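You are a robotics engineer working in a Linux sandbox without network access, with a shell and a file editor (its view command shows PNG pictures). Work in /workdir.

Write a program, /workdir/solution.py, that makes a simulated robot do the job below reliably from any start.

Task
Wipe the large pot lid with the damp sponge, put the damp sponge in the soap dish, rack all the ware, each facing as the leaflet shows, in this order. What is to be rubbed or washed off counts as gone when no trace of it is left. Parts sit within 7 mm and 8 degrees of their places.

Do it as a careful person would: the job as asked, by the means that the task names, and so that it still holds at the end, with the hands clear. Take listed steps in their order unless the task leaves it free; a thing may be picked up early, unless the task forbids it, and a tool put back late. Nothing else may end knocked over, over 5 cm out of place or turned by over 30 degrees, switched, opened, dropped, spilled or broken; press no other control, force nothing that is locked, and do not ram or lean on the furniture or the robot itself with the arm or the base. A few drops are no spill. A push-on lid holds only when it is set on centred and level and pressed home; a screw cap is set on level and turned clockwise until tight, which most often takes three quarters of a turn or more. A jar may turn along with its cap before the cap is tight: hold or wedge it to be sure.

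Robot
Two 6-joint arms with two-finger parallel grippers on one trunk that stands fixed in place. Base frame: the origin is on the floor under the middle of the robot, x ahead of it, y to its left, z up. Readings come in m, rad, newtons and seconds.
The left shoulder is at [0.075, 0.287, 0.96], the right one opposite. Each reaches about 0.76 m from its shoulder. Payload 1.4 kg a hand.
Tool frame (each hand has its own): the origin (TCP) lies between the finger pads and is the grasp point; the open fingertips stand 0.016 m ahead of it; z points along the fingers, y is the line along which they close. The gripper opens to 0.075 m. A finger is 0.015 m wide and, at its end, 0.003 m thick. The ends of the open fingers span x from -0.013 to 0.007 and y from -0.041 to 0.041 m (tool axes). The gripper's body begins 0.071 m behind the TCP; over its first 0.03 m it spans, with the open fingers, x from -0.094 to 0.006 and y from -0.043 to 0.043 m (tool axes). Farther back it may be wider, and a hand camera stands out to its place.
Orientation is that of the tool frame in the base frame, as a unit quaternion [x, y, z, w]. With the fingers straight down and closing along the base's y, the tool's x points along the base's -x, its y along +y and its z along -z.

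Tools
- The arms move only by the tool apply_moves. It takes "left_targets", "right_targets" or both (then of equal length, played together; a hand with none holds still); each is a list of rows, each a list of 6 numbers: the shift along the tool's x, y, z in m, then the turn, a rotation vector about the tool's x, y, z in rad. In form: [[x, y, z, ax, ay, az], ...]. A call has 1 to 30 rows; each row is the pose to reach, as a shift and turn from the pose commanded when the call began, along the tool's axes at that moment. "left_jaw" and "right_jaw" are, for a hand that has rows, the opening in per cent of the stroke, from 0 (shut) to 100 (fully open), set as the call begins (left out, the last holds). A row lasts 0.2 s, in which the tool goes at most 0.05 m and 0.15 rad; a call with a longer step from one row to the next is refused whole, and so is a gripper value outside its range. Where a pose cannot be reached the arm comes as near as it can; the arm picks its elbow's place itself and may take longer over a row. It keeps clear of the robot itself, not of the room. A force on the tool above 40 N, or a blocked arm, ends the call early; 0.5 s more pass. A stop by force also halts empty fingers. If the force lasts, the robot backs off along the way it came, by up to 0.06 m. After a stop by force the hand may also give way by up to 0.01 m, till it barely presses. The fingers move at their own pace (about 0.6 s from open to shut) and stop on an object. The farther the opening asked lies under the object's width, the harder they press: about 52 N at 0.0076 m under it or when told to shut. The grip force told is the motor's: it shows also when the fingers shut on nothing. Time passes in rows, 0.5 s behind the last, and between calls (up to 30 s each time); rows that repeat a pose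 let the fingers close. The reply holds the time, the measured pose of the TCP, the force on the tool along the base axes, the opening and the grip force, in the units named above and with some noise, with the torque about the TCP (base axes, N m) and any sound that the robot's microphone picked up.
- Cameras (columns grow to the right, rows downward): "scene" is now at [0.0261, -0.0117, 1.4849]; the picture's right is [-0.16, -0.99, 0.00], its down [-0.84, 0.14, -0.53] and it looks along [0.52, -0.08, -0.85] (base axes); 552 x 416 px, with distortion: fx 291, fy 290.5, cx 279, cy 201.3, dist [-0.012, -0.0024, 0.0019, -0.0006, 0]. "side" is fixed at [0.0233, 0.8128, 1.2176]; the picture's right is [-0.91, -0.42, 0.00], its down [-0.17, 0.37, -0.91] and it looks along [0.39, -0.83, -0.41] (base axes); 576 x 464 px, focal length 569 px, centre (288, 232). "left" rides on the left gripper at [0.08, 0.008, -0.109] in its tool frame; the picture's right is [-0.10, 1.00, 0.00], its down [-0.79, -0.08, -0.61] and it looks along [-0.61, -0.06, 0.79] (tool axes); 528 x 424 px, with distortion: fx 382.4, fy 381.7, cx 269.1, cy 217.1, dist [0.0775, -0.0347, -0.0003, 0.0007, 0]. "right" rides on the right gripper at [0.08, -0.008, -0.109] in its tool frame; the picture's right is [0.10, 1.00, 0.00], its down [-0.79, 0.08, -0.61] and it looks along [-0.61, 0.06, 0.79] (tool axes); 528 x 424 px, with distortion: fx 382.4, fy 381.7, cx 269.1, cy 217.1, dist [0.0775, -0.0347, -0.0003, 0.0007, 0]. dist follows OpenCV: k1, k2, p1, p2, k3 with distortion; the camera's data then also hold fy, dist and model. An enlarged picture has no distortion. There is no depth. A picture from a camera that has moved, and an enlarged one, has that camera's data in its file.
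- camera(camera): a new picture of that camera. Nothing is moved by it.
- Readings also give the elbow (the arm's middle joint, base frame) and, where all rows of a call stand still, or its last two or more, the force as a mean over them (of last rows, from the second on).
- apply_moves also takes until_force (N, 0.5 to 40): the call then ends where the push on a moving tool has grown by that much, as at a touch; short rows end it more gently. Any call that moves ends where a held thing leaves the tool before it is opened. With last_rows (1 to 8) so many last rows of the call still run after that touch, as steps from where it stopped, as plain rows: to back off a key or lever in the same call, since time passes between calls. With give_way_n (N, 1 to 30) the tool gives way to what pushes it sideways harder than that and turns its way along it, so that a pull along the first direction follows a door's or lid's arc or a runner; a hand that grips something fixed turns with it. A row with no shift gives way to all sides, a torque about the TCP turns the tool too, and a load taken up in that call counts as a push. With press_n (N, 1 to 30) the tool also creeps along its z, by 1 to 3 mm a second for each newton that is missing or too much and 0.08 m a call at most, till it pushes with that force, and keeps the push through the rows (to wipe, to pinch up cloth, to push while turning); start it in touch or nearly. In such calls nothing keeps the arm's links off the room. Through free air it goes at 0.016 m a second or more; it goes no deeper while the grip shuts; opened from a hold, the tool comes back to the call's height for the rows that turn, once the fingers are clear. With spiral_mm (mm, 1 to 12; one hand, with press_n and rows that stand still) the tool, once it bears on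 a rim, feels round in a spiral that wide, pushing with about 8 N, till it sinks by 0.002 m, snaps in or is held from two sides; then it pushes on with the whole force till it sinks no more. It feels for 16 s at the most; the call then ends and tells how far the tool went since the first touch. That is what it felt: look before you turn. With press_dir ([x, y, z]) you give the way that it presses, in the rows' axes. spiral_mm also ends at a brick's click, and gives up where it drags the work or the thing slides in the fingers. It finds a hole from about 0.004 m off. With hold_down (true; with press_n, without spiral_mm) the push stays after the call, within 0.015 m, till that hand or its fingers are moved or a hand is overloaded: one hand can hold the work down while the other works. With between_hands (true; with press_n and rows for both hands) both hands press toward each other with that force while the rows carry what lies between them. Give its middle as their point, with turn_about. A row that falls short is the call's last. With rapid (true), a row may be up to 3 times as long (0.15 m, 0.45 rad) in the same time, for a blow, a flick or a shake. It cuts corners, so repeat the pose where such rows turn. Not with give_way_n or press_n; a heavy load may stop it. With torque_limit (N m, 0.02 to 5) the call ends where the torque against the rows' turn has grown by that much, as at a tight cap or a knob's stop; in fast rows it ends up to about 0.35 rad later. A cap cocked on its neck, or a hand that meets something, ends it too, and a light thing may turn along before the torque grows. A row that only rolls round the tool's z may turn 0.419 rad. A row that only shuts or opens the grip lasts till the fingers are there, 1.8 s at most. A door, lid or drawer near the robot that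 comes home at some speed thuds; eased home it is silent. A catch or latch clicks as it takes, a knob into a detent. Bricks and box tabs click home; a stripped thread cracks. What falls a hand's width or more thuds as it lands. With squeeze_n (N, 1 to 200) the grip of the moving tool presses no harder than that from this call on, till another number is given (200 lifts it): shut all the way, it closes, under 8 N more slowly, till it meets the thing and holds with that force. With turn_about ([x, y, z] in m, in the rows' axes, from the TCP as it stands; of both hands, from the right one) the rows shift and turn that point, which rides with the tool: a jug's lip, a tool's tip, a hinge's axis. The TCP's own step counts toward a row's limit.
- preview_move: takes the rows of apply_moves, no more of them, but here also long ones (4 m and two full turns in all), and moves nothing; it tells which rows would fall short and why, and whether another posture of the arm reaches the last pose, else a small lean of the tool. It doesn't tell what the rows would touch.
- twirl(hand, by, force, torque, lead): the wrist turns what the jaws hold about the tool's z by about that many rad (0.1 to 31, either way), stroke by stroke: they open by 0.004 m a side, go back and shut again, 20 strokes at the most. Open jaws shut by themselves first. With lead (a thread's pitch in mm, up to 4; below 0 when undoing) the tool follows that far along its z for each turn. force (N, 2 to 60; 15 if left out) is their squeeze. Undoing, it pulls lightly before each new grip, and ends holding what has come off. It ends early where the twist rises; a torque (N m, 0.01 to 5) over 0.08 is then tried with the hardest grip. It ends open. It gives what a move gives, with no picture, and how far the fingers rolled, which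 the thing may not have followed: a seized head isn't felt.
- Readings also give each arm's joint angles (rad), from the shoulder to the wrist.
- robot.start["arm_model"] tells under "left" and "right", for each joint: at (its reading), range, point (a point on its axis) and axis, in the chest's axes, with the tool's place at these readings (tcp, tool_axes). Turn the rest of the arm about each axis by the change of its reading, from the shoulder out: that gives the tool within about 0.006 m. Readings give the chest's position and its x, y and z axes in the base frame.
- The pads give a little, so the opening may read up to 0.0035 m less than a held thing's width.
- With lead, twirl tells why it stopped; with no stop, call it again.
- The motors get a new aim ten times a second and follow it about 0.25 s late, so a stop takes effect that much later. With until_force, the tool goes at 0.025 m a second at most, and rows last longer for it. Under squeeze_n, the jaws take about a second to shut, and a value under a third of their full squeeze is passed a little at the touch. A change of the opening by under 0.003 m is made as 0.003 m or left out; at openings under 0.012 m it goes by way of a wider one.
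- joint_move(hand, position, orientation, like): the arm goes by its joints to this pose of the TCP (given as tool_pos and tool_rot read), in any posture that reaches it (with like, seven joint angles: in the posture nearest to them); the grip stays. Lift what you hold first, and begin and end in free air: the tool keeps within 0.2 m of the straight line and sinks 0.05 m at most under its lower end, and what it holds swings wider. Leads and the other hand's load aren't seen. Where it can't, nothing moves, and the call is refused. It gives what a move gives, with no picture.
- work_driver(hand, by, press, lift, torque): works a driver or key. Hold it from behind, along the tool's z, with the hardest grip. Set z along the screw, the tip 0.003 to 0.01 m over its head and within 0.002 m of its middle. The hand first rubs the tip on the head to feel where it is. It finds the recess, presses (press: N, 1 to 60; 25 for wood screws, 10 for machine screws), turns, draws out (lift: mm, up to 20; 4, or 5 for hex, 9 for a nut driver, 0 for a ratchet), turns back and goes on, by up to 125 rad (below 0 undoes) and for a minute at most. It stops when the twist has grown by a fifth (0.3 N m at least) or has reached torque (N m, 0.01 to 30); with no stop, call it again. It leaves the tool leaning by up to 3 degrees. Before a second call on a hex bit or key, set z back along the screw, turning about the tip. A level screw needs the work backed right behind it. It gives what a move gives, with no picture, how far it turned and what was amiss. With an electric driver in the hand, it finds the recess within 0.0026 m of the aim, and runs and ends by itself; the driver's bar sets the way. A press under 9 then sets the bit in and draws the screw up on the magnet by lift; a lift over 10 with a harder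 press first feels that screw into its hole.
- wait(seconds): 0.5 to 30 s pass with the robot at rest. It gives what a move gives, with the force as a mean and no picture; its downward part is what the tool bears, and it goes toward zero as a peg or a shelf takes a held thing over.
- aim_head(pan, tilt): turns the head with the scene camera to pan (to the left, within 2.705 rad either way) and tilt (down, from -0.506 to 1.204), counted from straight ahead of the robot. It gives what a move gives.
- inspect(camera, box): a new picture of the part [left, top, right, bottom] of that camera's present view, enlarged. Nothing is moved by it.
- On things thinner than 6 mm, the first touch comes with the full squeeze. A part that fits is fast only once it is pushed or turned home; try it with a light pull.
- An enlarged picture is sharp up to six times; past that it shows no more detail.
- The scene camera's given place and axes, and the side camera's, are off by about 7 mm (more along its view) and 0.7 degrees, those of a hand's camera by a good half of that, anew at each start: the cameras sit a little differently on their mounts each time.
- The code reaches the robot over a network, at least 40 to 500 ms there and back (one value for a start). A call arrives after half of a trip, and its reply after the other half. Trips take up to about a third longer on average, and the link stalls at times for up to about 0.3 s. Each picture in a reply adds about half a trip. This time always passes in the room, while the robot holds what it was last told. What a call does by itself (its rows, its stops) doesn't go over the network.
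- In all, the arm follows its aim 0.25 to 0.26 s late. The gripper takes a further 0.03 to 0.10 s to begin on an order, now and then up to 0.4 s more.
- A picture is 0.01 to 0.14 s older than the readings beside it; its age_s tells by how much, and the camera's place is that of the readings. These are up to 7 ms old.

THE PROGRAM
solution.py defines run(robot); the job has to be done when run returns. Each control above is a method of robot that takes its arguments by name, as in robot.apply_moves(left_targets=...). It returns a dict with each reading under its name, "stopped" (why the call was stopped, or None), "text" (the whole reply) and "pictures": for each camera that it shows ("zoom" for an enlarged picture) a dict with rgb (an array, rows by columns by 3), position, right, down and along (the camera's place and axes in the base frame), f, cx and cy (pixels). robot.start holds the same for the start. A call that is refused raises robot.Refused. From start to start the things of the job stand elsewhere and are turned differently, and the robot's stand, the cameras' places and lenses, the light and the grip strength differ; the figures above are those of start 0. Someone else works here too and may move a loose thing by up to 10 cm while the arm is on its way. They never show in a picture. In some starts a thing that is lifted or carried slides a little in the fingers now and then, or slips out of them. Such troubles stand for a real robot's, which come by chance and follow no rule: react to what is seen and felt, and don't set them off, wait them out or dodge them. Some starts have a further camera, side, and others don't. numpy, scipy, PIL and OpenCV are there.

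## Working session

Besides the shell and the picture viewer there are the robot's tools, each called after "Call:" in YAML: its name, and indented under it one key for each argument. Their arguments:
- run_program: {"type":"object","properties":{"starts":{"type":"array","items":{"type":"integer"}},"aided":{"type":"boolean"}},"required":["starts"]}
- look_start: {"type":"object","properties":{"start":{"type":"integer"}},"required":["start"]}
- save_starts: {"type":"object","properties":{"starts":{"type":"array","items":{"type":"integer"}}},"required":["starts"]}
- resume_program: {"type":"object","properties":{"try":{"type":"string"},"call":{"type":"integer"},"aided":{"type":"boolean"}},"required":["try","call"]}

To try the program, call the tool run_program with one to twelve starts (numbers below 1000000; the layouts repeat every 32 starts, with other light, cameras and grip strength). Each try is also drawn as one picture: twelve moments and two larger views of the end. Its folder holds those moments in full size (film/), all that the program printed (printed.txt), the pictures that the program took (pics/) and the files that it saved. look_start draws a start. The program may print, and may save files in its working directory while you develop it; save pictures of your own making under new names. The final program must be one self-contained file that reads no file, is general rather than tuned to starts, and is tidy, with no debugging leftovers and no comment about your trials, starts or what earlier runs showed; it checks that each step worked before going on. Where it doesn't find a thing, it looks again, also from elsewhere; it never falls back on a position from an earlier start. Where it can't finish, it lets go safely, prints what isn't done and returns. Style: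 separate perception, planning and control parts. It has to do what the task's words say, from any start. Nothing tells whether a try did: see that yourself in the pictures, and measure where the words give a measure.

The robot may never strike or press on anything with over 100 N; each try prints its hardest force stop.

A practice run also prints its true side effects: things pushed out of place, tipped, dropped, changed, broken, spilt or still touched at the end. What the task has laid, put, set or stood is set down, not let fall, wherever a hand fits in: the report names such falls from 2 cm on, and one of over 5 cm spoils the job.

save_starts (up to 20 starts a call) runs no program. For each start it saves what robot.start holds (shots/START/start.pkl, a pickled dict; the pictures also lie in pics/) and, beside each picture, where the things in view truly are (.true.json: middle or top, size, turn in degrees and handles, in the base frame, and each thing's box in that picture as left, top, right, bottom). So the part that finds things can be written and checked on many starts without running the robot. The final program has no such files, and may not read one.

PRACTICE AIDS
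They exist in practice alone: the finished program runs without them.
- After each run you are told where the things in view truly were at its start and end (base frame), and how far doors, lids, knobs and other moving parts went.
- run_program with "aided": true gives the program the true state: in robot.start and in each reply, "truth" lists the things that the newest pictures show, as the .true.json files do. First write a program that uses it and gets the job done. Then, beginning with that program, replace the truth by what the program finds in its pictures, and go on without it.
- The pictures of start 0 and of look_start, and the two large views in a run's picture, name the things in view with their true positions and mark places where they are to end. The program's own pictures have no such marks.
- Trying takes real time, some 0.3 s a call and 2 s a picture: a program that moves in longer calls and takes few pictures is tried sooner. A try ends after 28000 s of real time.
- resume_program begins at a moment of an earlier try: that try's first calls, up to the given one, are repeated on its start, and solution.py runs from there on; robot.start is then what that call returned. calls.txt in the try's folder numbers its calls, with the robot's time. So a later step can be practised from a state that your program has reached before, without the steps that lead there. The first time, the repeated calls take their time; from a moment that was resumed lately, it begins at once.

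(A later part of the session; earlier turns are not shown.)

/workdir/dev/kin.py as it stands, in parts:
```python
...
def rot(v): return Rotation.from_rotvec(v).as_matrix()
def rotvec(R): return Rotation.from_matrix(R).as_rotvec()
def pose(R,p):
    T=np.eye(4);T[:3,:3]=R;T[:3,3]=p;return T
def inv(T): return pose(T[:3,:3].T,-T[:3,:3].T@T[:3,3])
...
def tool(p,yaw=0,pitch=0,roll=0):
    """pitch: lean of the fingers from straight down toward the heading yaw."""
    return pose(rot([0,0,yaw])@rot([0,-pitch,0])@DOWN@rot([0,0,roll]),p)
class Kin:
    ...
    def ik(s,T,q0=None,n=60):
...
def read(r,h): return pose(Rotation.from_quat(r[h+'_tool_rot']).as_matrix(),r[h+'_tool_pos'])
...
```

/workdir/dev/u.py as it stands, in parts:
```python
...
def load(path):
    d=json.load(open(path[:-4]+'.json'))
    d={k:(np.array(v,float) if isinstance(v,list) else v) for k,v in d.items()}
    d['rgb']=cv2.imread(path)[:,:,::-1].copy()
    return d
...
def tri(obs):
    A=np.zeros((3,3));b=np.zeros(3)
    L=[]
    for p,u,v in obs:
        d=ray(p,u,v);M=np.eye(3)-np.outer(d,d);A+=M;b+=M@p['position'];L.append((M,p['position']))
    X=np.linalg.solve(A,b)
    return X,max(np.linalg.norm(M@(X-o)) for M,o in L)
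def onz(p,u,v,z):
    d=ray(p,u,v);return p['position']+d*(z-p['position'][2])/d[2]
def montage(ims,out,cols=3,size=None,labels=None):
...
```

```bash
cd /workdir; cat > dev/mkposes.py <<'EOF'
from u import *; from kin import *
import pickle
st=pickle.load(open('../shots/0/start.pkl','rb'))
rng=np.random.default_rng(1)
out={}
for h,sg in(('left',1),('right',-1)):
    K=Kin(st,h);L=[]
    while len(L)<22:
        p=np.array([rng.uniform(0.33,0.66),rng.uniform(-0.25,0.2) if sg>0 else rng.uniform(-0.45,0.05),rng.uniform(0.89,0.99)])
        T=tool(p,rng.uniform(-1.5,1.5),rng.uniform(-0.6,1.0),rng.uniform(-2,2))
        cam=(T@[0.08,0,-0.109,1])[:3]; look=T[:3,:3]@[-0.45,0,0.89]
        if cam[2]<0.93 or look[2]>-0.4: continue
        hit=cam+look*(0.79-cam[2])/look[2]
        if not(0.5<hit[0]<0.7 and -0.28<hit[1]<0.03): continue
        q,e=K.ik(T,[0,0.6,1.3,0.8,1.57,0])
        if e>1e-4 or np.min(np.minimum(q-K.lim[:,0],K.lim[:,1]-q))<0.08 or q[2]<0.4: continue
        L.append((T,q))
    o=[L.pop(0)]
    while L:
        i=np.argmin([np.abs(q-o[-1][1]).max() for T,q in L]);o.append(L.pop(i))
    out[h]=o
    for T,q in o: print(h,T[:3,3],q)
pickle.dump(out,open('poses.pkl','wb'))
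EOF
cd dev; python3 mkposes.py | head -50; cd ..; cat > solution.py <<'EOF'
import sys; sys.path.insert(0,'/workdir/dev')
import numpy as np, pickle
from kin import *
def jm(robot,h,T,q=None):
    kw={} if q is None else dict(like=[float(x) for x in np.insert(q,2,0)])
    return robot.joint_move(hand=h,position=T[:3,3].tolist(),orientation=Rotation.from_matrix(T[:3,:3]).as_quat().tolist(),**kw)
def run(robot):
    P=pickle.load(open('/workdir/dev/poses.pkl','rb'))
    log=[]
    park={'left':tool([0.2,0.55,0.99],1.0),'right':tool([0.15,-0.6,0.99],-1.2)}
    for h in park: jm(robot,h,park[h])
    robot.camera(camera='scene')
    for h in P:
        for i,(T,q) in enumerate(P[h]):
            try: r=jm(robot,h,T,q)
            except robot.Refused as e: print('refused',e); continue
            r=robot.wait(seconds=0.7)
            c=robot.camera(camera=h)
            log.append((h,T,{k:v for k,v in r.items()},c['pictures'][h]))
            print(h,i,np.round(read(r,h)[:3,3]-T[:3,3],4),np.round(rotvec(read(r,h)[:3,:3]@T[:3,:3].T),3),r[h+'_mean force'])
        jm(robot,h,park[h])
    pickle.dump((robot.start,log),open('log.pkl','wb'))
EOF
```

```text
left [ 0.5986 -0.04    0.9173] [ 0.6265  0.7694  1.4287  0.0281  1.5595 -1.8556]
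left [ 0.5902 -0.0241  0.9126] [ 0.4729  0.8396  1.1315  0.4702  1.0352 -1.564 ]
left [0.5385 0.1189 0.9833] [ 0.2993  0.3956  1.4937  0.6715  1.1268 -1.6829]
left [0.5096 0.0464 0.9015] [ 0.4125  0.4157  2.0043 -0.1051  1.008  -1.7418]
left [ 0.4838 -0.0136  0.9488] [ 0.7485  0.5288  1.4331  0.5135  1.7267 -0.8564]
left [0.4821 0.0598 0.9763] [ 0.6316  0.4816  1.3243  0.8173  1.7248 -0.7564]
left [0.4623 0.1157 0.971 ] [ 0.4041  0.4958  1.2382  1.083   1.3362 -0.6972]
left [ 0.4655 -0.0162  0.9277] [ 0.8021  0.8256  0.9323  1.0215  1.8919 -0.4766]
left [0.5126 0.0572 0.9686] [ 0.6301  0.9464  0.5373  1.342   1.8561 -0.5975]
left [0.4174 0.054  0.9892] [ 0.6275  0.5607  1.0575  1.2361  1.6202 -0.0596]
left [0.3739 0.0276 0.9843] [ 0.5518  0.295   1.5398  0.8474  1.1185 -0.1356]
left [ 0.3876 -0.0337  0.9396] [0.8344 0.3327 1.6993 0.4383 1.729  0.1746]
left [ 0.3756 -0.0591  0.9435] [0.8715 0.7161 0.9886 1.1548 1.7922 0.6531]
left [ 0.4401 -0.1066  0.9693] [0.8086 0.7786 0.8573 0.9403 1.7147 0.7449]
left [ 0.4274 -0.0382  0.9495] [0.7286 0.8031 0.816  1.2583 1.7483 1.0258]
left [ 0.4377 -0.0765  0.894 ] [0.7823 0.7729 1.1236 0.8663 1.812  1.2438]
left [0.5896 0.0464 0.9419] [0.2741 1.0389 0.5934 1.0619 1.1962 1.3324]
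left [0.4945 0.0125 0.9434] [0.3259 0.7516 1.2086 0.661  0.7802 0.5034]
left [ 0.4461 -0.0402  0.9164] [0.698  0.4033 1.8112 0.1953 1.7543 1.4137]
left [0.3439 0.0366 0.9636] [ 0.516  -0.0557  2.206   0.2653  1.265   1.1817]
left [0.3521 0.0197 0.935 ] [ 0.7476 -0.082   2.5193 -0.2316  1.7864  1.7322]
left [0.5641 0.0754 0.9705] [ 0.4724  0.865   0.6779  1.2043  1.4874 -1.409 ]
right [ 0.5236 -0.183   0.8939] [0.3538 0.7456 1.1597 1.0126 2.0774 0.8876]
right [ 0.5649 -0.1696  0.8959] [0.3395 0.7609 1.1497 0.8632 2.0676 1.0801]
right [ 0.5169 -0.0265  0.9566] [0.5595 0.6374 1.1444 0.9098 1.8914 1.4796]
right [ 0.4462 -0.1067  0.9851] [0.4794 0.4321 1.276  1.2837 1.8556 1.8937]
right [0.4309 0.0021 0.9683] [0.7016 0.7188 0.8821 1.4018 1.8793 1.6582]
right [ 0.5694 -0.1302  0.9235] [0.2427 0.8937 0.7965 1.0607 1.4853 0.6978]
right [ 0.4234 -0.1396  0.9414] [0.4804 0.4182 1.4644 1.0051 1.7592 0.1249]
right [ 0.4296 -0.2461  0.9216] [ 0.3882  0.42    1.6361  0.9329  2.0811 -0.2313]
right [ 0.4336 -0.2561  0.933 ] [ 0.2624  0.2437  1.7703  0.7982  1.7481 -0.619 ]
right [ 0.497  -0.2606  0.9013] [ 0.1055  0.6719  1.2189  1.123   1.4103 -0.8744]
right [ 0.4994 -0.1771  0.905 ] [ 0.3337  0.7573  1.0668  1.238   1.4956 -1.1625]
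right [ 0.5245 -0.3353  0.9306] [-0.0232  0.4866  1.4396  0.9238  1.4548 -1.5935]
right [ 0.484  -0.2922  0.9443] [ 0.1157  0.2209  1.8016  0.7442  1.561  -1.8052]
right [ 0.3933 -0.3785  0.9339] [-0.4044 -0.1731  2.3385  0.483   0.9795 -1.9709]
right [ 0.3984 -0.2954  0.9511] [-0.152   0.2349  1.6955  1.058   1.0666 -0.6884]
right [ 0.488  -0.3052  0.9324] [-0.1416  0.3395  1.679   0.6419  1.1569 -0.2908]
right [ 0.4289 -0.2158  0.9341] [ 0.1938  0.1379  1.8951  0.6108  1.501  -0.0014]
right [ 0.4463 -0.1562  0.947 ] [0.0403 0.2527 1.9522 0.3484 0.8678 0.6625]
right [ 0.4877 -0.0785  0.8906] [ 0.3829  0.3319  2.1248 -0.1192  1.5609  1.546 ]
right [ 0.4196 -0.0043  0.9018] [0.8095 0.2929 2.0425 0.189  2.1526 1.8812]
right [ 0.5168 -0.0817  0.9109] [0.6028 1.1246 0.4372 1.4222 2.1974 0.5413]
right [ 0.4979 -0.1261  0.9056] [ 0.6884  0.9936  0.9762  1.1677  2.5357 -0.2916]
```

Call:
run_program:
  starts: [0]

```text
start 0: the program ran to its end; ended at 129 s after 137 calls; force stops 0; side effects: none; picture: runs/006_start0/film.png
truly, at the start (base frame, m): 
truly, at the end (base frame, m): 
06  0.009 -0.014] [0.02, -0.09, 0.71]
left 12 [ 0.     -0.0016  0.0017] [-0.009  0.002 -0.011] [-1.58, 1.97, -0.64]
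left 13 [-0.0012  0.003   0.0002] [ 0.016 -0.001 -0.005] [-1.7, 2.12, -0.78]
left 14 [ 0.     -0.0011  0.0017] [-0.006  0.002 -0.009] [-1.84, 2.0, -1.16]
left 15 [-0.0022  0.0005 -0.0034] [ 0.011  0.015 -0.008] [1.68, -1.72, 0.22]
left 16 [0.0016 0.0014 0.0015] [ 0.008 -0.016 -0.001] [0.34, 0.01, 0.08]
left 17 [-0.0002  0.0011 -0.0045] [0.014 0.016 0.012] [2.02, -0.56, 0.05]
left 18 [-0.0024  0.0009 -0.0038] [ 0.008  0.011 -0.012] [1.44, -0.75, -0.13]
left 19 [ 0.0032 -0.0001  0.0007] [-0.003 -0.007  0.012] [1.02, -0.6, 0.11]
left 20 [-0.0021 -0.0003 -0.0027] [ 0.008  0.012 -0.009] [1.26, -0.49, -0.11]
left 21 [0.0018 0.0007 0.0025] [ 0.001 -0.008  0.008] [-2.67, 1.37, -0.87]
right 0 [-0.0027  0.0006  0.0005] [0.    0.012 0.011] [-1.37, -0.58, -0.37]
right 1 [-0.0028 -0.0007  0.0008] [-0.008  0.009  0.008] [-1.98, -0.82, -0.19]
right 2 [ 0.0013  0.0004 -0.0025] [-0.008 -0.003  0.002] [1.12, 0.67, -0.34]
right 3 [ 0.0019 -0.0001 -0.0008] [-0.005 -0.004  0.011] [1.49, 0.66, 0.57]
right 4 [0.0006 0.0019 0.0018] [ 0.013 -0.    -0.009] [-1.83, -1.76, -0.67]
right 5 [-0.0014 -0.0017  0.0005] [-0.004  0.009 -0.016] [-2.97, -0.6, -0.77]
right 6 [-0.0018  0.0008 -0.0018] [ 0.004  0.013 -0.008] [0.07, 0.28, 0.02]
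right 7 [-0.0018  0.0008 -0.0021] [ 0.008  0.007 -0.009] [0.53, 0.27, -0.22]
right 8 [-0.0021 -0.0011 -0.0008] [-0.008  0.007 -0.011] [1.52, 0.53, -0.04]
right 9 [ 0.0007 -0.0007  0.0012] [-0.009 -0.008 -0.012] [-1.95, -0.12, -0.41]
right 10 [0.     0.0015 0.0013] [ 0.012 -0.004 -0.013] [-2.22, -0.69, -0.75]
right 11 [-0.002  -0.0011 -0.002 ] [-0.003  0.012 -0.011] [2.24, -0.03, 0.17]
right 12 [-0.002   0.     -0.0023] [ 0.007  0.014 -0.005] [1.45, 0.31, 0.28]
right 13 [-0.0024 -0.0015 -0.002 ] [ 0.003  0.016 -0.011] [0.92, -0.48, 0.19]
right 14 [0.001  0.0008 0.0004] [ 0.006 -0.011  0.009] [-0.95, 0.21, -0.35]
right 15 [-0.0025  0.0011  0.0006] [0.003 0.006 0.011] [-1.63, 0.37, -0.25]
right 16 [-0.0023  0.0005 -0.0018] [-0.001  0.011  0.011] [1.07, 0.29, 0.12]
right 17 [-0.0002 -0.0015 -0.0009] [-0.012 -0.003 -0.001] [-0.12, -0.18, 0.57]
right 18 [-0.0016  0.0003  0.0003] [-0.004  0.004  0.011] [-0.18, 0.04, 0.57]
right 19 [ 0.0004  0.0026 -0.0009] [ 0.003 -0.002  0.012] [1.02, 1.18, -0.32]
right 20 [0.0002 0.0021 0.0009] [ 0.015 -0.007 -0.005] [-2.0, -1.54, -0.35]
right 21 [-0.0016  0.0004 -0.0046] [ 0.007  0.007 -0.009] [1.41, 2.44, -0.34]
```

```bash
cd /workdir/dev; python3 -c "
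from u import *
import pickle
st,log=pickle.load(open('../runs/006_start0/log.pkl','rb'))
idx=[1,3,9,15,19,22,29,32,40]
montage([log[i][3]['rgb'][:,:,::-1] for i in idx],'../pics/a.png',labels=idx)
"
```

```text
(no output)
```

View /workdir/pics/a.png

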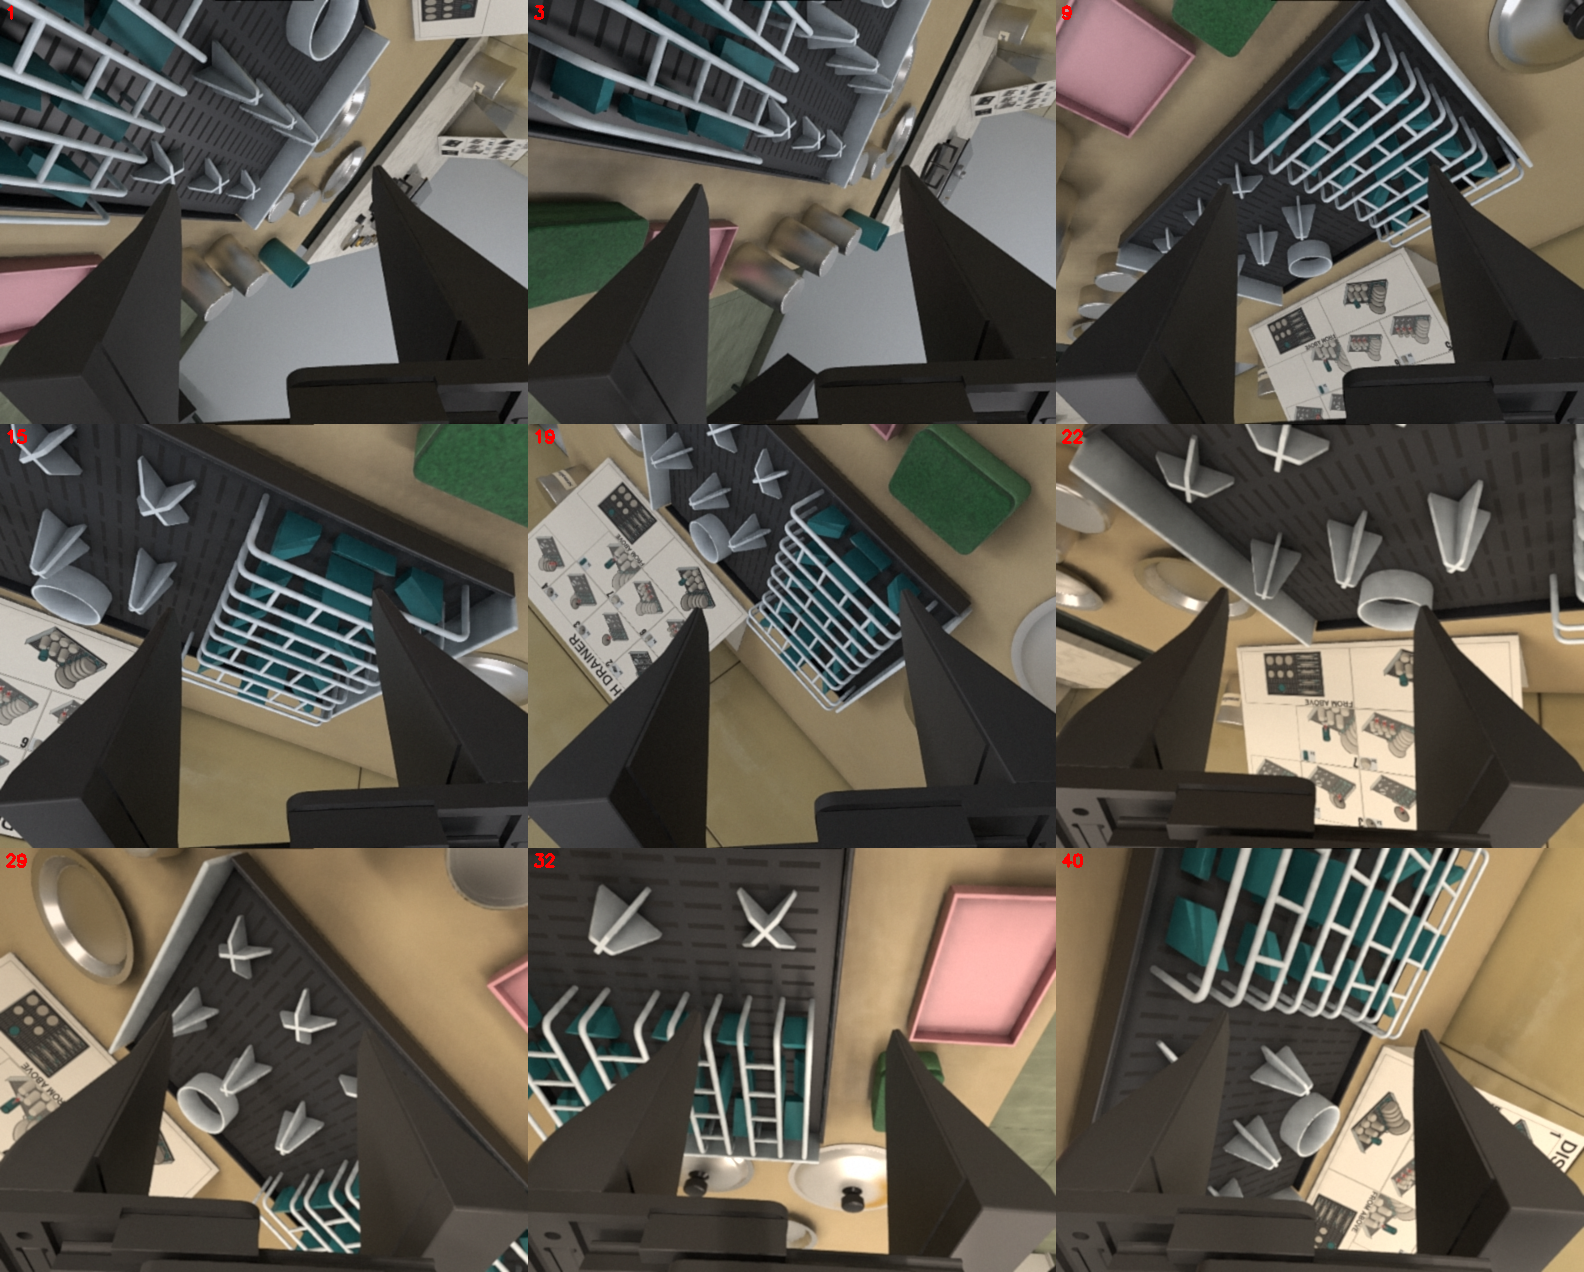

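```bash
cd /workdir/dev; cat > t3.py <<'EOF'
from u import *
P={i:load(f'../runs/005_start0/pics/{i:03d}_zoom.png') for i in range(3,19)}
def T(n,a,ua,va,b,ub,vb):
    X,e=tri([(P[a],ua%552,va%417),(P[b],ub%576,vb%464)]); print(n,X,round(e,4)); return X
T('w10 r',3,382,344,13,898,267);T('w10 l',3,133,373,13,741,384);T('w1 l',3,95,79,12,42,192);T('w1 r',3,352,54,12,221,104)
T('w10 foot r',3,385,381,13,899,350);T('short fin foot',4,677,352,13,876,300)
for a,b in [((100,77),(350,53)),((105,101),(355,77)),((125,142),(342,118)),((125,166),(345,145)),((128,213),(352,190)),((128,241),(357,217)),((130,274),(365,250)),((132,303),(370,278)),((134,340),(376,313)),((137,371),(380,342))]:
    print(onz(P[3],*a,0.802),onz(P[3],*b,0.802))
for p in [(160,112),(204,107),(251,103),(295,98),(175,190),(216,186),(262,182),(306,177),(168,252),(219,248),(271,242),(320,237)]: print(onz(P[3],*p,0.802))
for p in [(95,90),(355,62),(120,152),(347,128),(132,380),(384,352)]: print('leg',onz(P[3],*p,0.797))
print(onz(P[4],715-552,85,0.785),onz(P[4],810-552,85,0.785))
for p in [(657,240),(704,236),(677,352),(733,348),(671,310),(724,299)]: print('fin',onz(P[4],p[0]-552,p[1],0.757))
EOF
python3 t3.py
```

```text
w10 r [ 0.4893 -0.0823  0.8046] 0.0043
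w10 l [0.49   0.0696 0.8057] 0.0028
w1 l [0.7389 0.0807 0.8072] 0.0023
w1 r [ 0.7398 -0.1009  0.8034] 0.0033
w10 foot r [ 0.4912 -0.0846  0.7583] 0.0038
short fin foot [ 0.5181 -0.1283  0.7586] 0.0136
[0.7425 0.0771 0.802 ] [ 0.7378 -0.1003  0.802 ]
[0.7187 0.0748 0.802 ] [ 0.7138 -0.1003  0.802 ]
[0.6782 0.0632 0.802 ] [ 0.6765 -0.0857  0.802 ]
[0.6565 0.0645 0.802 ] [ 0.6515 -0.0842  0.802 ]
[0.6153 0.0649 0.802 ] [ 0.6113 -0.083   0.802 ]
[0.5919 0.0663 0.802 ] [ 0.5879 -0.0829  0.802 ]
[0.5649 0.0666 0.802 ] [ 0.5601 -0.0839  0.802 ]
[0.5418 0.0668 0.802 ] [ 0.5373 -0.0837  0.802 ]
[0.5134 0.0673 0.802 ] [ 0.5097 -0.0832  0.802 ]
[0.4903 0.0669 0.802 ] [ 0.4877 -0.0822  0.802 ]
[0.7022 0.0377 0.802 ]
[0.702  0.0073 0.802 ]
[ 0.7006 -0.0253  0.802 ]
[ 0.7004 -0.0561  0.802 ]
[0.6301 0.033  0.802 ]
[0.6292 0.0058 0.802 ]
[ 0.6278 -0.0248  0.802 ]
[ 0.6274 -0.0543  0.802 ]
[0.5787 0.0414 0.802 ]
[0.5767 0.0087 0.802 ]
[ 0.5763 -0.0249  0.802 ]
[ 0.5753 -0.0567  0.802 ]
leg [0.7355 0.0818 0.797 ]
leg [ 0.7335 -0.1032  0.797 ]
leg [0.6743 0.0677 0.797 ]
leg [ 0.6714 -0.0883  0.797 ]
leg [0.4876 0.0709 0.797 ]
leg [ 0.4833 -0.084   0.797 ]
[ 0.7085 -0.1953  0.785 ] [ 0.6975 -0.2629  0.785 ]
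fin [ 0.5972 -0.1336  0.757 ]
fin [ 0.5954 -0.1664  0.757 ]
fin [ 0.5033 -0.1301  0.757 ]
fin [ 0.5005 -0.167   0.757 ]
fin [ 0.5371 -0.1324  0.757 ]
fin [ 0.5404 -0.1692  0.757 ]
```

```bash
cd /workdir/dev; cat > vis.py <<'EOF'
import numpy as np, cv2
from kin import *
from scipy.ndimage import map_coordinates, gaussian_filter1d
class View:
    def __init__(s,pic):
        s.fx=float(pic['f']); s.fy=float(pic.get('fy',pic['f'])); s.c=np.array([pic['cx'],pic['cy']])-0.5
        rgb=np.ascontiguousarray(pic['rgb'])
        if 'dist' in pic:
            rgb=cv2.undistort(rgb,np.array([[s.fx,0,s.c[0]],[0,s.fy,s.c[1]],[0,0,1]]),np.array(pic['dist'],float))
        s.rgb=rgb; s.h,s.w=rgb.shape[:2]
        R=Rotation.from_matrix(np.array([pic['right'],pic['down'],pic['along']]).T).as_matrix()
        s.told=pose(R,pic['position']); s.T=s.told.copy()
        s.white=cv2.GaussianBlur(rgb.min(2).astype(np.float32),(0,0),0.7)
        s.block=(rgb.max(2)==0)
    def project(s,P,T=None):
        T=s.T if T is None else T
        Q=(np.asarray(P)-T[:3,3])@T[:3,:3]
        z=np.maximum(Q[...,2:],1e-3)
        return Q[...,:2]/z*[s.fx,s.fy]+s.c, Q[...,2]
    def ray(s,uv):
        d=(np.asarray(uv,float)-s.c)/[s.fx,s.fy]
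        return np.concatenate([d,np.ones_like(d[...,:1])],-1)@s.T[:3,:3].T
    def onz(s,uv,z):
        d=s.ray(uv); return s.T[:3,3]+d*((z-s.T[2,3])/d[...,2:])
def xf(T,P): return np.asarray(P)@T[:3,:3].T+T[:3,3]
def box(x,y,z): return np.array([[a,b,c] for a in x for b in y for c in z],float)
def circle(r,z=0,n=32,c=(0,0)):
    a=np.arange(n)*2*np.pi/n; return np.c_[c[0]+r*np.cos(a),c[1]+r*np.sin(a),np.full(n,z)]
def rod(a,b,r):
    a,b=np.array(a,float),np.array(b,float);d=(b-a)/np.linalg.norm(b-a)
    u=np.cross(d,[0.3,0.5,0.81]);u/=np.linalg.norm(u);v=np.cross(d,u)
    ring=circle(r,0,12)[:,:2]@np.array([u,v]); return np.vstack([a+ring,b+ring])
def fill(mask,uv,val=1):
    cv2.fillConvexPoly(mask,np.round(cv2.convexHull(np.clip(uv,-2e4,2e4).astype(np.float32))*16).astype(np.int32),val,cv2.LINE_8,4)
def outline(parts,view,T,ground=None,step=3.0,gap=2.5):
    """returns vertex ids (a,b,t), normals for outline samples"""
    mask=np.zeros((view.h,view.w),np.uint8);off=0;E=[]
    V=np.vstack(parts);UV,Z=view.project(V,T)
    for p in parts:
        n=len(p);uv=UV[off:off+n]
        if Z[off:off+n].min()>0.02:
            fill(mask,uv)
            h=cv2.convexHull(uv.astype(np.float32),returnPoints=False)[:,0]+off
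            E.append(np.c_[h,np.roll(h,-1)])
        off+=n
    if not E: return None
    E=np.vstack(E);d=UV[E[:,1]]-UV[E[:,0]];L=np.linalg.norm(d,axis=1)
    cnt=np.minimum(np.floor(L/step+0.4).astype(int),300);k=np.repeat(np.arange(len(E)),cnt)
    t=(np.arange(len(k))-np.repeat(np.cumsum(cnt)-cnt,cnt)+0.5)/cnt[k]
    a,b=E[k,0],E[k,1];N=np.c_[d[k,1],-d[k,0]]/L[k,None]
    t=t/Z[b]/(t/Z[b]+(1-t)/Z[a])
    uv=view.project(V[a]+(V[b]-V[a])*t[:,None],T)[0]
    ok=(uv[:,0]>6)&(uv[:,0]<view.w-7)&(uv[:,1]>6)&(uv[:,1]<view.h-7)
    a,b,t,N,uv=a[ok],b[ok],t[ok],N[ok],uv[ok]
    o=np.round(uv+gap*N).astype(int);ok=(mask[o[:,1],o[:,0]]==0)&~view.block[o[:,1],o[:,0]]
    o2=np.round(uv+gap*0.6*N).astype(int);ok&=(mask[o2[:,1],o2[:,0]]==0)
    if ground is not None:
        g=np.zeros_like(mask)
        for p in ground:
            uvg,z=view.project(p,T)
            if z.min()>0.02: fill(g,uvg)
        ok&=g[o[:,1],o[:,0]]>0
    return a[ok],b[ok],t[ok],N[ok],uv[ok]
def search(img,uv,N,R,thr=6):
    s=np.arange(-R-1,R+1.01,0.5)
    pts=uv[:,None]+s[None,:,None]*N[:,None]
    prof=cv2.remap(img,pts[...,0].astype(np.float32),pts[...,1].astype(np.float32),cv2.INTER_LINEAR,borderMode=cv2.BORDER_REPLICATE)
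    g=prof[:,:-2]-prof[:,2:];s=s[1:-1]
    w=g*np.exp(-0.5*(s/(R*0.8))**2)
    w[:,[0,-1]]=-1e9
    k=w.argmax(1);i=np.arange(len(k))
    for _ in range(2):
        k=np.clip(k+(g[i,k+1]>g[i,k])*1-(g[i,k-1]>np.maximum(g[i,k],g[i,k+1]))*1,1,len(s)-2)
    a,b,c=g[i,k-1],g[i,k],g[i,k+1]
    off=s[k]+0.5*np.clip(0.5*(a-c)/np.minimum(a-2*b+c,-1e-6),-1,1)
    return off,(b>thr)&(b>=a)&(b>=c)
def jac(view,P,N,T):
    """d(normal offset)/d(camera shift, camera turn) both in the frame of P"""
    Q=(P-T[:3,3])@T[:3,:3]
    g=np.c_[N[:,0]*view.fx,N[:,1]*view.fy,-(N[:,0]*view.fx*Q[:,0]+N[:,1]*view.fy*Q[:,1])/Q[:,2]]/Q[:,2:]
    g=g@T[:3,:3].T
    return np.c_[-g,np.cross(g,P-T[:3,3])]
def nudge(T,d): return pose(rot(d[3:])@T[:3,:3],T[:3,3]+d[:3])
def diff(A,B): return np.r_[A[:3,3]-B[:3,3],rotvec(A[:3,:3]@B[:3,:3].T)]
def track(view,parts,ground,T,sig=(0.01,0.05),radii=(6,4,3,2,2),T0=None):
    V=np.vstack(parts);T0=T.copy() if T0 is None else T0;W=np.diag([sig[0]**-2]*3+[sig[1]**-2]*3)
    for R in radii:
        a,b,t,N,uv=outline(parts,view,T,ground)
        off,ok=search(view.white,uv,N,R)
        P=V[a]+(V[b]-V[a])*t[:,None];P,N,tg=P[ok],N[ok],(uv+off[:,None]*N)[ok]
        for _ in range(3):
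            r=((tg-view.project(P,T)[0])*N).sum(1);J=jac(view,P,N,T)
            w=0.3/(1+(r/(R*0.3))**2)
            H=J.T@(J*w[:,None])+W
            T=nudge(T,np.linalg.solve(H,J.T@(w*r)-W@diff(T,T0)))
    return T,(np.abs(r)<1.0).sum()/len(ok),len(ok),H
def coarse(view,parts,ground,T,shift=50,rolls=(-0.08,-0.04,0,0.04,0.08)):
    img=np.log(view.white+20);img=cv2.GaussianBlur(img,(0,0),1.2)-cv2.GaussianBlur(img,(0,0),7)
    img[view.block]=0
    big=cv2.copyMakeBorder(img,shift,shift,shift,shift,cv2.BORDER_CONSTANT,value=0)
    best=[]
    for ro in rolls:
        Tr=T@pose(rot([0,0,ro]),[0,0,0]);m=np.zeros((view.h,view.w),np.uint8)
        for p in parts:
            uv,z=view.project(p,Tr)
            if z.min()>0.02: fill(m,uv)
        m=m.astype(np.float32);m=cv2.GaussianBlur(m,(0,0),1.2)-cv2.GaussianBlur(m,(0,0),7)
        sc=cv2.matchTemplate(big,m,cv2.TM_CCORR)
        pk=(sc==cv2.dilate(sc,np.ones((9,9))));ys,xs=np.nonzero(pk)
        for i in np.argsort(-sc[ys,xs])[:3]:
            du,dv=xs[i]-shift,ys[i]-shift
            best.append((sc[ys[i],xs[i]],Tr@pose(rot([dv/view.fy*0.9,-du/view.fx*0.9,0]),[0,0,0])))
    best.sort(key=lambda b:-b[0]);return [b[1] for b in best]
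def draw(view,parts,T,ground=None,scale=1):
    im=cv2.resize(view.rgb[:,:,::-1],None,fx=scale,fy=scale,interpolation=cv2.INTER_CUBIC)
    o=outline(parts,view,T,ground)
    for u,v in o[4]: im[int(round((v+.5)*scale-.5)),int(round((u+.5)*scale-.5))]=(0,0,255)
    return im
EOF
cat > rackm.py <<'EOF'
from vis import *
G=dict(wy=0.225,wt=0.003,wx=0.14,wz=0.045,floor=0.012,
 **{f'x{i}':x for i,x in enumerate([0.125,0.101,0.062,0.039,-0.001,-0.024,-0.051,-0.074,-0.102,-0.125])},
 sy=0.121,h0=0.093,h1=0.078,h2=0.078,z0=0.058,z1=0.058,z2=0.058,r=0.002,cr=0.007,
 c0=0.016,c1=0.047,c2=0.015,c3=0.044,c4=0.016,c5=0.048,
 py=-0.098,pd=0.078,tx=0.0,sx=-0.092,tb=0.025,tt=0.006,th=0.062,sb=0.027,stt=0.012,sh=0.034,ft=0.0015,fz=0.016,
 rx=0.092,rr=0.034,rh=0.04)
def rack(g):
    P=[];r=g['r'];f=g['floor']
    for i in range(10):
        k=min(i//2,2);x=g[f'x{i}'];h=g[f'h{k}'];z=g[f'z{k}'];c=g['cr'];y=g['sy']
        for s in(-1,1):
            P+=[rod([x,y,z],[x,y+s*(h-c),z],r),rod([x,y+s*(h-c),z],[x,y+s*(h-c*0.3),z-c*0.3],r),rod([x,y+s*(h-c*0.3),z-c*0.3],[x,y+s*h,z-c],r),rod([x,y+s*h,z-c],[x,y+s*h,f],r)]
        if i%2 and i<9:
            for s in(-1,1):
                for cc in(g[f'c{2*k}'],g[f'c{2*k+1}']): P.append(rod([x,y+s*cc,z],[g[f'x{i+1}'],y+s*cc,g[f'z{min(k+1,2)}']],r))
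    for x,b,t,h in((g['tx'],g['tb'],g['tt'],g['th']),(g['sx'],g['sb'],g['stt'],g['sh'])):
        for j in(-1,0,1):
            fin=np.array([[s*w,e*g['ft'],z] for s in(-1,1) for e in(-1,1) for w,z in((b,f),(b,g['fz']),(t,h))])
            for a in(1,-1): P.append(fin@rot([0,0,a*np.pi/4]).T+[x,g['py']+j*g['pd'],0])
    P.append(np.vstack([circle(g['rr'],z,32,(g['rx'],g['py'])) for z in(f,g['rh'])]))
    for s in(-1,1):
        for xs in((-g['wx'],0),(0,g['wx'])): P.append(box(xs,(s*g['wy'],s*(g['wy']-g['wt'])),(f,g['wz'])))
    ground=[box(xs,ys,(f,)) for xs in((-0.14,-0.047),(-0.047,0.047),(0.047,0.14)) for ys in((-0.22,-0.11),(-0.11,0),(0,0.11),(0.11,0.22))]
    return P,ground
def fingers(view,hand):
    m=np.zeros((view.h,view.w),np.uint8)
    for poly in([(160,172),(190,172),(190,424),(0,424),(0,335),(110,235)],[(362,156),(395,156),(440,225),(528,270),(528,424),(385,424)],[(275,355),(528,345),(528,424),(275,424)]):
        p=np.array(poly)
        if hand=='right': p[:,0]=538-p[:,0]
        cv2.fillPoly(m,[p],1)
    view.block|=m>0
EOF
cat > t4.py <<'EOF'
from u import *; from rackm import *
import pickle,time
st,log=pickle.load(open('../runs/006_start0/log.pkl','rb'))
R0=pose(rot([0,0,0.012]),[0.614,-0.130,0.746])
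parts,gr=rack(G);views=[];ims=[]
for h,T,r,pic in log:
    v=View(pic);fingers(v,h);v.hand=h;v.r=r;v.prior=inv(R0)@v.told
    t=time.time();res=[track(v,parts,gr,T,T0=v.prior) for T in coarse(v,parts,gr,v.prior)[:5]]
    b=max(res,key=lambda x:x[1]);v.T=b[0];views.append(v)
    print(h[0],len(views)-1,round(b[1],2),b[2],np.round(diff(v.T,v.prior)*[1e3,1e3,1e3,57.3,57.3,57.3],1),round(time.time()-t,2))
for i in(3,4,12,13):
    v=View(load(f'../runs/005_start0/pics/{i:03d}_zoom.png'));v.hand='fix';v.prior=inv(R0)@v.told
    b=track(v,parts,gr,v.prior,radii=(10,8,6,4,3,2));v.T=b[0];views.append(v);print(b[1],b[2])
pickle.dump(views,open('views0.pkl','wb'))
montage([draw(views[i],parts,views[i].T,gr,1.5) for i in(15,32,44,47)],'../pics/a.png',2)
EOF
python3 t4.py
```

```text
l 0 0.59 1293 [-16.    8.3   3.4  -0.1  -1.9   0.4] 0.21
l 1 0.47 1005 [-6.9  4.5  5.5  1.7 -0.4  0.4] 0.2
l 2 0.74 1214 [-17.    9.3   3.9   0.1  -2.5   0.7] 0.19
l 3 0.59 902 [-17.2   8.1   7.6   0.1  -2.6   0.8] 0.19
l 4 0.75 852 [-18.    3.3  -0.4  -0.1  -2.4   0.4] 0.18
l 5 0.73 1313 [-17.8   3.7  -0.6   0.1  -2.2   0.4] 0.19
l 6 0.77 1379 [-18.7   4.3  -1.4   0.1  -2.8   0.4] 0.2
l 7 0.74 1402 [-16.9   1.7  -3.7  -0.1  -2.    0.2] 0.2
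l 8 0.77 1471 [-17.    4.9  -1.2  -0.   -1.8   0.4] 0.21
l 9 0.86 1250 [-17.2   1.6  -4.4   0.   -2.2   0.3] 0.2
l 10 0.84 967 [-17.4  -0.1  -4.3  -0.1  -2.9   0.6] 0.19
l 11 0.85 1160 [-16.1  -1.5  -4.7  -0.   -2.5   0.2] 0.19
l 12 0.83 1123 [-13.8  -0.2  -6.7  -0.3  -2.    0.2] 0.2
l 13 0.78 1257 [-13.3  -0.4  -4.8   0.2  -2.3   0.6] 0.21
l 14 0.84 1370 [-13.1   0.3  -5.3  -0.2  -2.    0.3] 0.2
l 15 0.82 1157 [-12.7   0.4  -5.5  -0.   -1.8   0.2] 0.2
l 16 0.64 1171 [-14.1   4.4  -1.4   1.   -2.1   0.4] 0.2
l 17 0.4 1022 [-10.3  -4.4  -7.2  -4.2  -2.2  -3.5] 0.2
l 18 0.88 1010 [-14.2   0.4  -2.3   0.5  -2.1   0.3] 0.2
l 19 0.89 1059 [-16.4  -0.9  -4.7   0.2  -2.9   0.6] 0.19
l 20 0.93 765 [-15.9  -3.   -0.3   0.7  -2.3   0.7] 0.19
l 21 0.71 1566 [-15.4   7.1   2.1  -0.   -2.    0.2] 0.21
r 22 0.61 583 [-9.3 15.8  2.3 -1.1 -0.4  0.7] 0.2
r 23 0.49 506 [-9.  15.3  1.4 -1.  -0.3  1. ] 0.2
r 24 0.37 1121 [-10.5  -9.3   5.7  -2.    0.8  -0.4] 0.2
r 25 0.72 558 [-8.1 14.9  0.2 -1.  -0.6  0.6] 0.18
r 26 0.46 1501 [-13.5  -9.6   6.5  -0.5  -0.    0.1] 0.21
r 27 0.63 1001 [-7.3  9.6  4.  -0.7  0.   0.5] 0.2
r 28 0.81 1141 [-11.1   8.1   2.5  -0.5  -0.5   0.7] 0.19
r 29 0.71 577 [-9.5 11.1 11.  -0.9 -0.1  0.5] 0.18
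r 30 0.75 930 [-5.9  5.9  8.4 -0.5 -0.   0.7] 0.19
r 31 0.7 968 [-2.9  5.2  8.2 -0.7 -0.1  0.8] 0.2
r 32 0.6 925 [-4.5 11.3  8.3 -1.2 -0.3  1. ] 0.21
r 33 0.72 982 [-2.2  4.3  7.1 -0.3 -0.3  0.7] 0.19
r 34 0.71 889 [-1.2  6.8  9.  -0.4 -0.   1.1] 0.19
r 35 0.82 626 [-0.9 -0.9  4.8 -0.  -0.2  1. ] 0.18
r 36 0.8 896 [-5.1  1.4  7.  -0.7 -0.3  0.9] 0.18
r 37 0.68 967 [-6.7  4.   6.9 -0.6 -0.2  0.7] 0.18
r 38 0.75 1147 [-9.4  6.2  5.  -0.6 -0.4  0.7] 0.18
r 39 0.85 1025 [-10.3   6.1   1.9  -0.6  -0.6   0.8] 0.19
r 40 0.43 1012 [-13.7  -0.2   3.3  -3.5  -0.4  -4.6] 0.19
r 41 0.56 1022 [-11.2 -11.   -4.5  -1.5  -1.   -1.9] 0.19
r 42 0.73 1353 [-12.8   7.9  -0.3   0.1  -1.    0.9] 0.2
r 43 0.79 1014 [-11.    9.5   0.1  -0.3  -0.7   0.9] 0.19
0.7478713339640491 2114
0.6989795918367347 980
0.676923076923077 1560
0.5219454329774614 1686
```

View /workdir/pics/a.png

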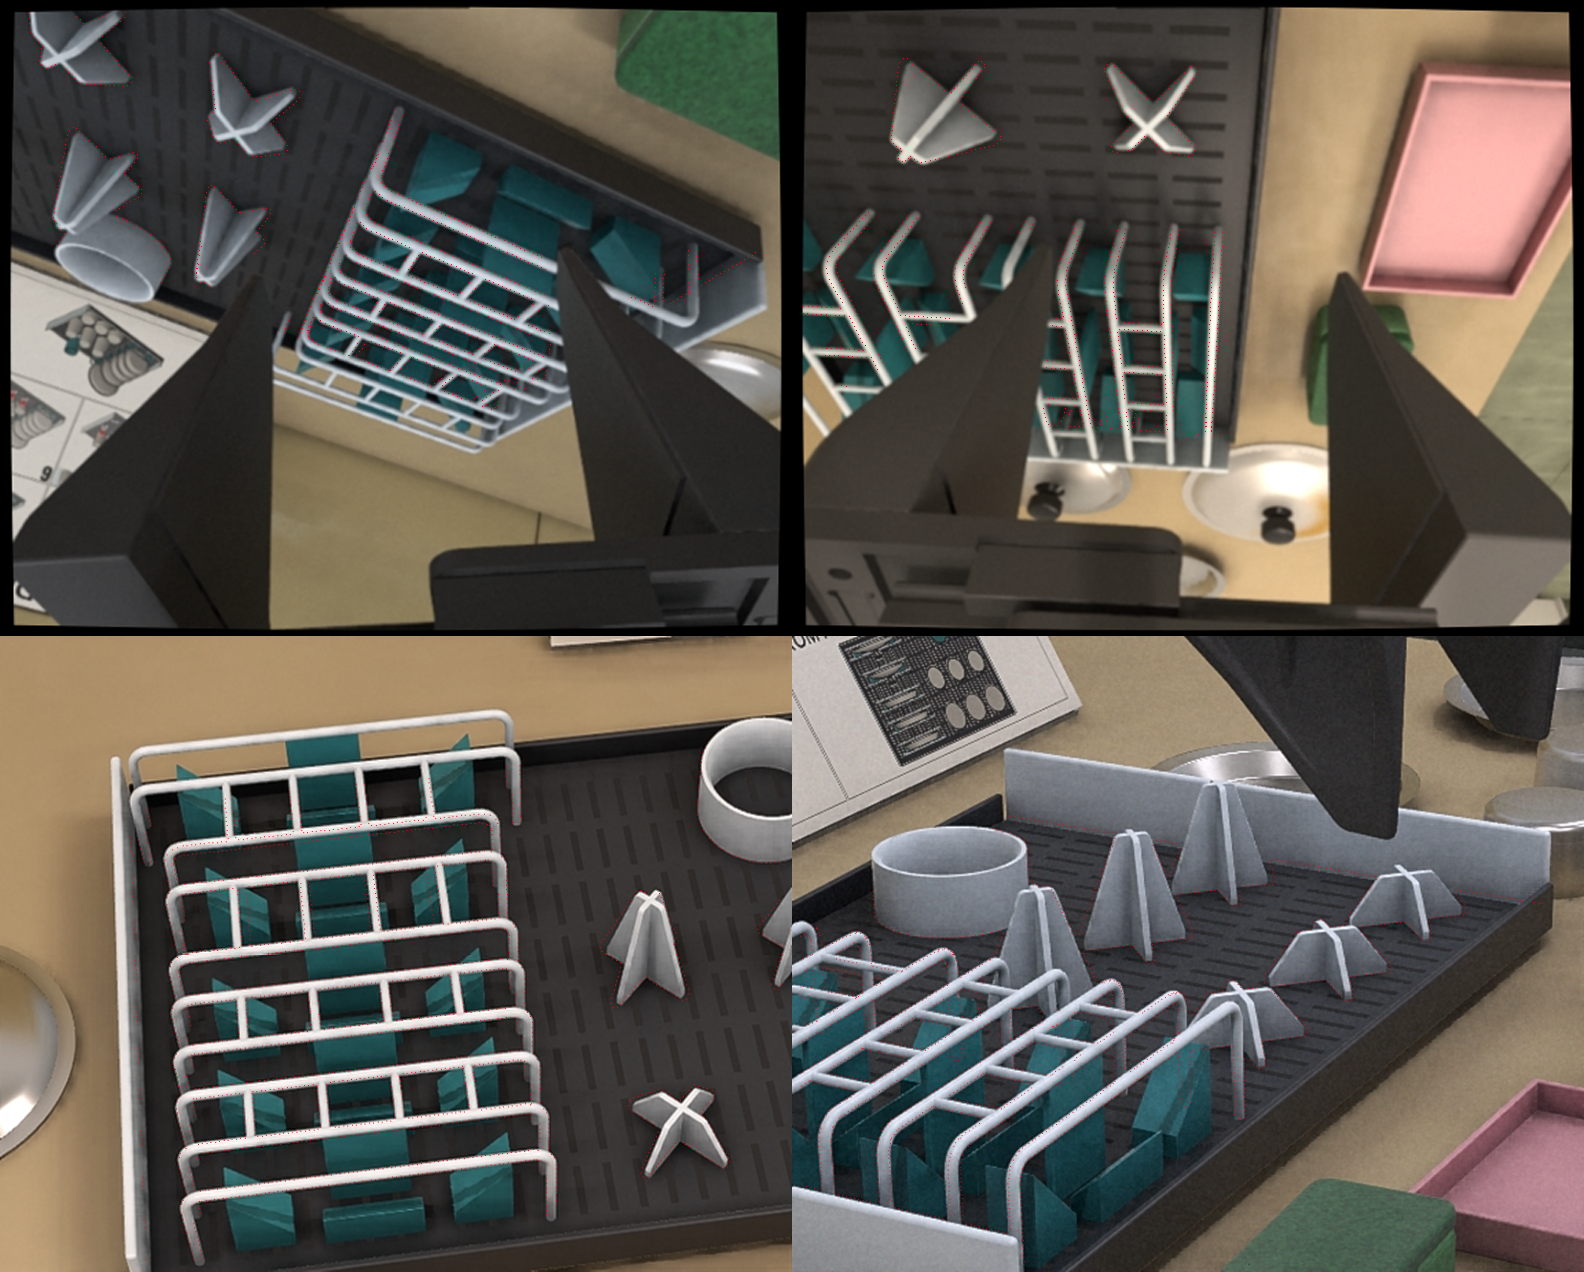

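```bash
cd /workdir/dev; cat > t5.py <<'EOF'
from u import *; from rackm import *
import pickle
views=pickle.load(open('views0.pkl','rb'))
for v in views: v.block=cv2.dilate(v.block.astype(np.uint8),np.ones((7,7)))>0
bad={1,17,24,26,40,41}
g=dict(G);keys=[k for k in g if k not in('floor','tx','py','x0','x9','wt')]
for it in range(10):
    parts,gr=rack(g);V=np.vstack(parts)
    dV=np.stack([(np.vstack(rack({**g,k:g[k]+1e-5})[0])-V)/1e-5 for k in keys],-1)
    n=len(keys);H=np.eye(n)*0.003**-2;B=np.zeros(n);sc=[]
    if it==5:
        for i in bad:
            v=views[i];D=np.median([diff(u.T,u.prior) for j,u in enumerate(views) if u.hand==v.hand and j not in bad],0)
            T0=nudge(v.prior,D);res=[track(v,parts,gr,T,T0=T0) for T in [T0]+coarse(v,parts,gr,T0,20,(-0.02,0,0.02))[:5]]
            v.T=max(res,key=lambda x:x[1])[0]
        bad=set()
    for i,v in enumerate(views):
        if i in bad: continue
        R=4 if it<5 else 2
        v.T,s,_,_=track(v,parts,gr,v.T,(0.03,0.1),(R,R));sc.append(s)
        a,b,t,N,uv=outline(parts,v,v.T,gr);r,ok=search(v.white,uv,N,R)
        a,b,t,N,r=a[ok],b[ok],t[ok,None],N[ok],r[ok]
        P=V[a]*(1-t)+V[b]*t;J=jac(v,P,N,v.T);w=1/(1+(r/(R*0.3))**2)
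        Jg=np.einsum('ni,nik->nk',-J[:,:3],dV[a]*(1-t[...,None])+dV[b]*t[...,None])
        A=np.linalg.inv(J.T@(J*w[:,None]));C=Jg.T@(J*w[:,None])
        H+=Jg.T@(Jg*w[:,None])-C@A@C.T;B+=Jg.T@(w*r)-C@A@(J.T@(w*r))
    d=np.linalg.solve(H,B)
    for k,x in zip(keys,d): g[k]+=x*1.2
    print(it,np.abs(d).max().round(5),np.mean(sc).round(3))
print(np.round(sc,2))
print({k:round(float(x)*1000,2) for k,x in g.items()})
pickle.dump((g,views),open('views1.pkl','wb'))
EOF
python3 t5.py
```

```text
0 0.00272 0.737
1 0.00134 0.932
2 7e-05 0.951
3 1e-05 0.952
4 2e-05 0.952
5 0.00015 0.949
6 0.00011 0.946
7 0.0001 0.944
8 0.00012 0.943
9 0.00023 0.945
[0.92 0.73 0.88 0.83 0.96 0.97 0.91 0.98 0.94 0.94 0.96 0.97 0.96 0.97 0.99 0.96 0.94 0.95 0.98 0.98 0.99 0.88 0.93 0.89 0.97 0.95 0.95 0.98 0.97 0.98 0.99 0.97 0.94
 0.97 0.97 0.96 0.97 0.96 0.97 0.98 0.99 0.96 0.98 0.95 0.95 0.99 0.88 0.78]
{'wy': 221.68, 'wt': 3.0, 'wx': 138.72, 'wz': 43.88, 'floor': 12.0, 'x0': 125.0, 'x1': 101.41, 'x2': 64.01, 'x3': 38.41, 'x4': -1.05, 'x5': -24.65, 'x6': -51.24, 'x7': -74.8, 'x8': -101.38, 'x9': -125.0, 'sy': 120.96, 'h0': 92.91, 'h1': 78.0, 'h2': 77.94, 'z0': 60.05, 'z1': 59.59, 'z2': 59.35, 'r': 2.17, 'cr': 6.96, 'c0': 15.98, 'c1': 47.97, 'c2': 15.97, 'c3': 47.94, 'c4': 16.0, 'c5': 47.93, 'py': -98.0, 'pd': 77.09, 'tx': 0.0, 'sx': -92.36, 'tb': 22.04, 'tt': 7.11, 'th': 62.04, 'sb': 25.46, 'stt': 12.01, 'sh': 34.1, 'ft': 1.44, 'fz': 16.57, 'rx': 92.07, 'rr': 33.68, 'rh': 41.09}
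```

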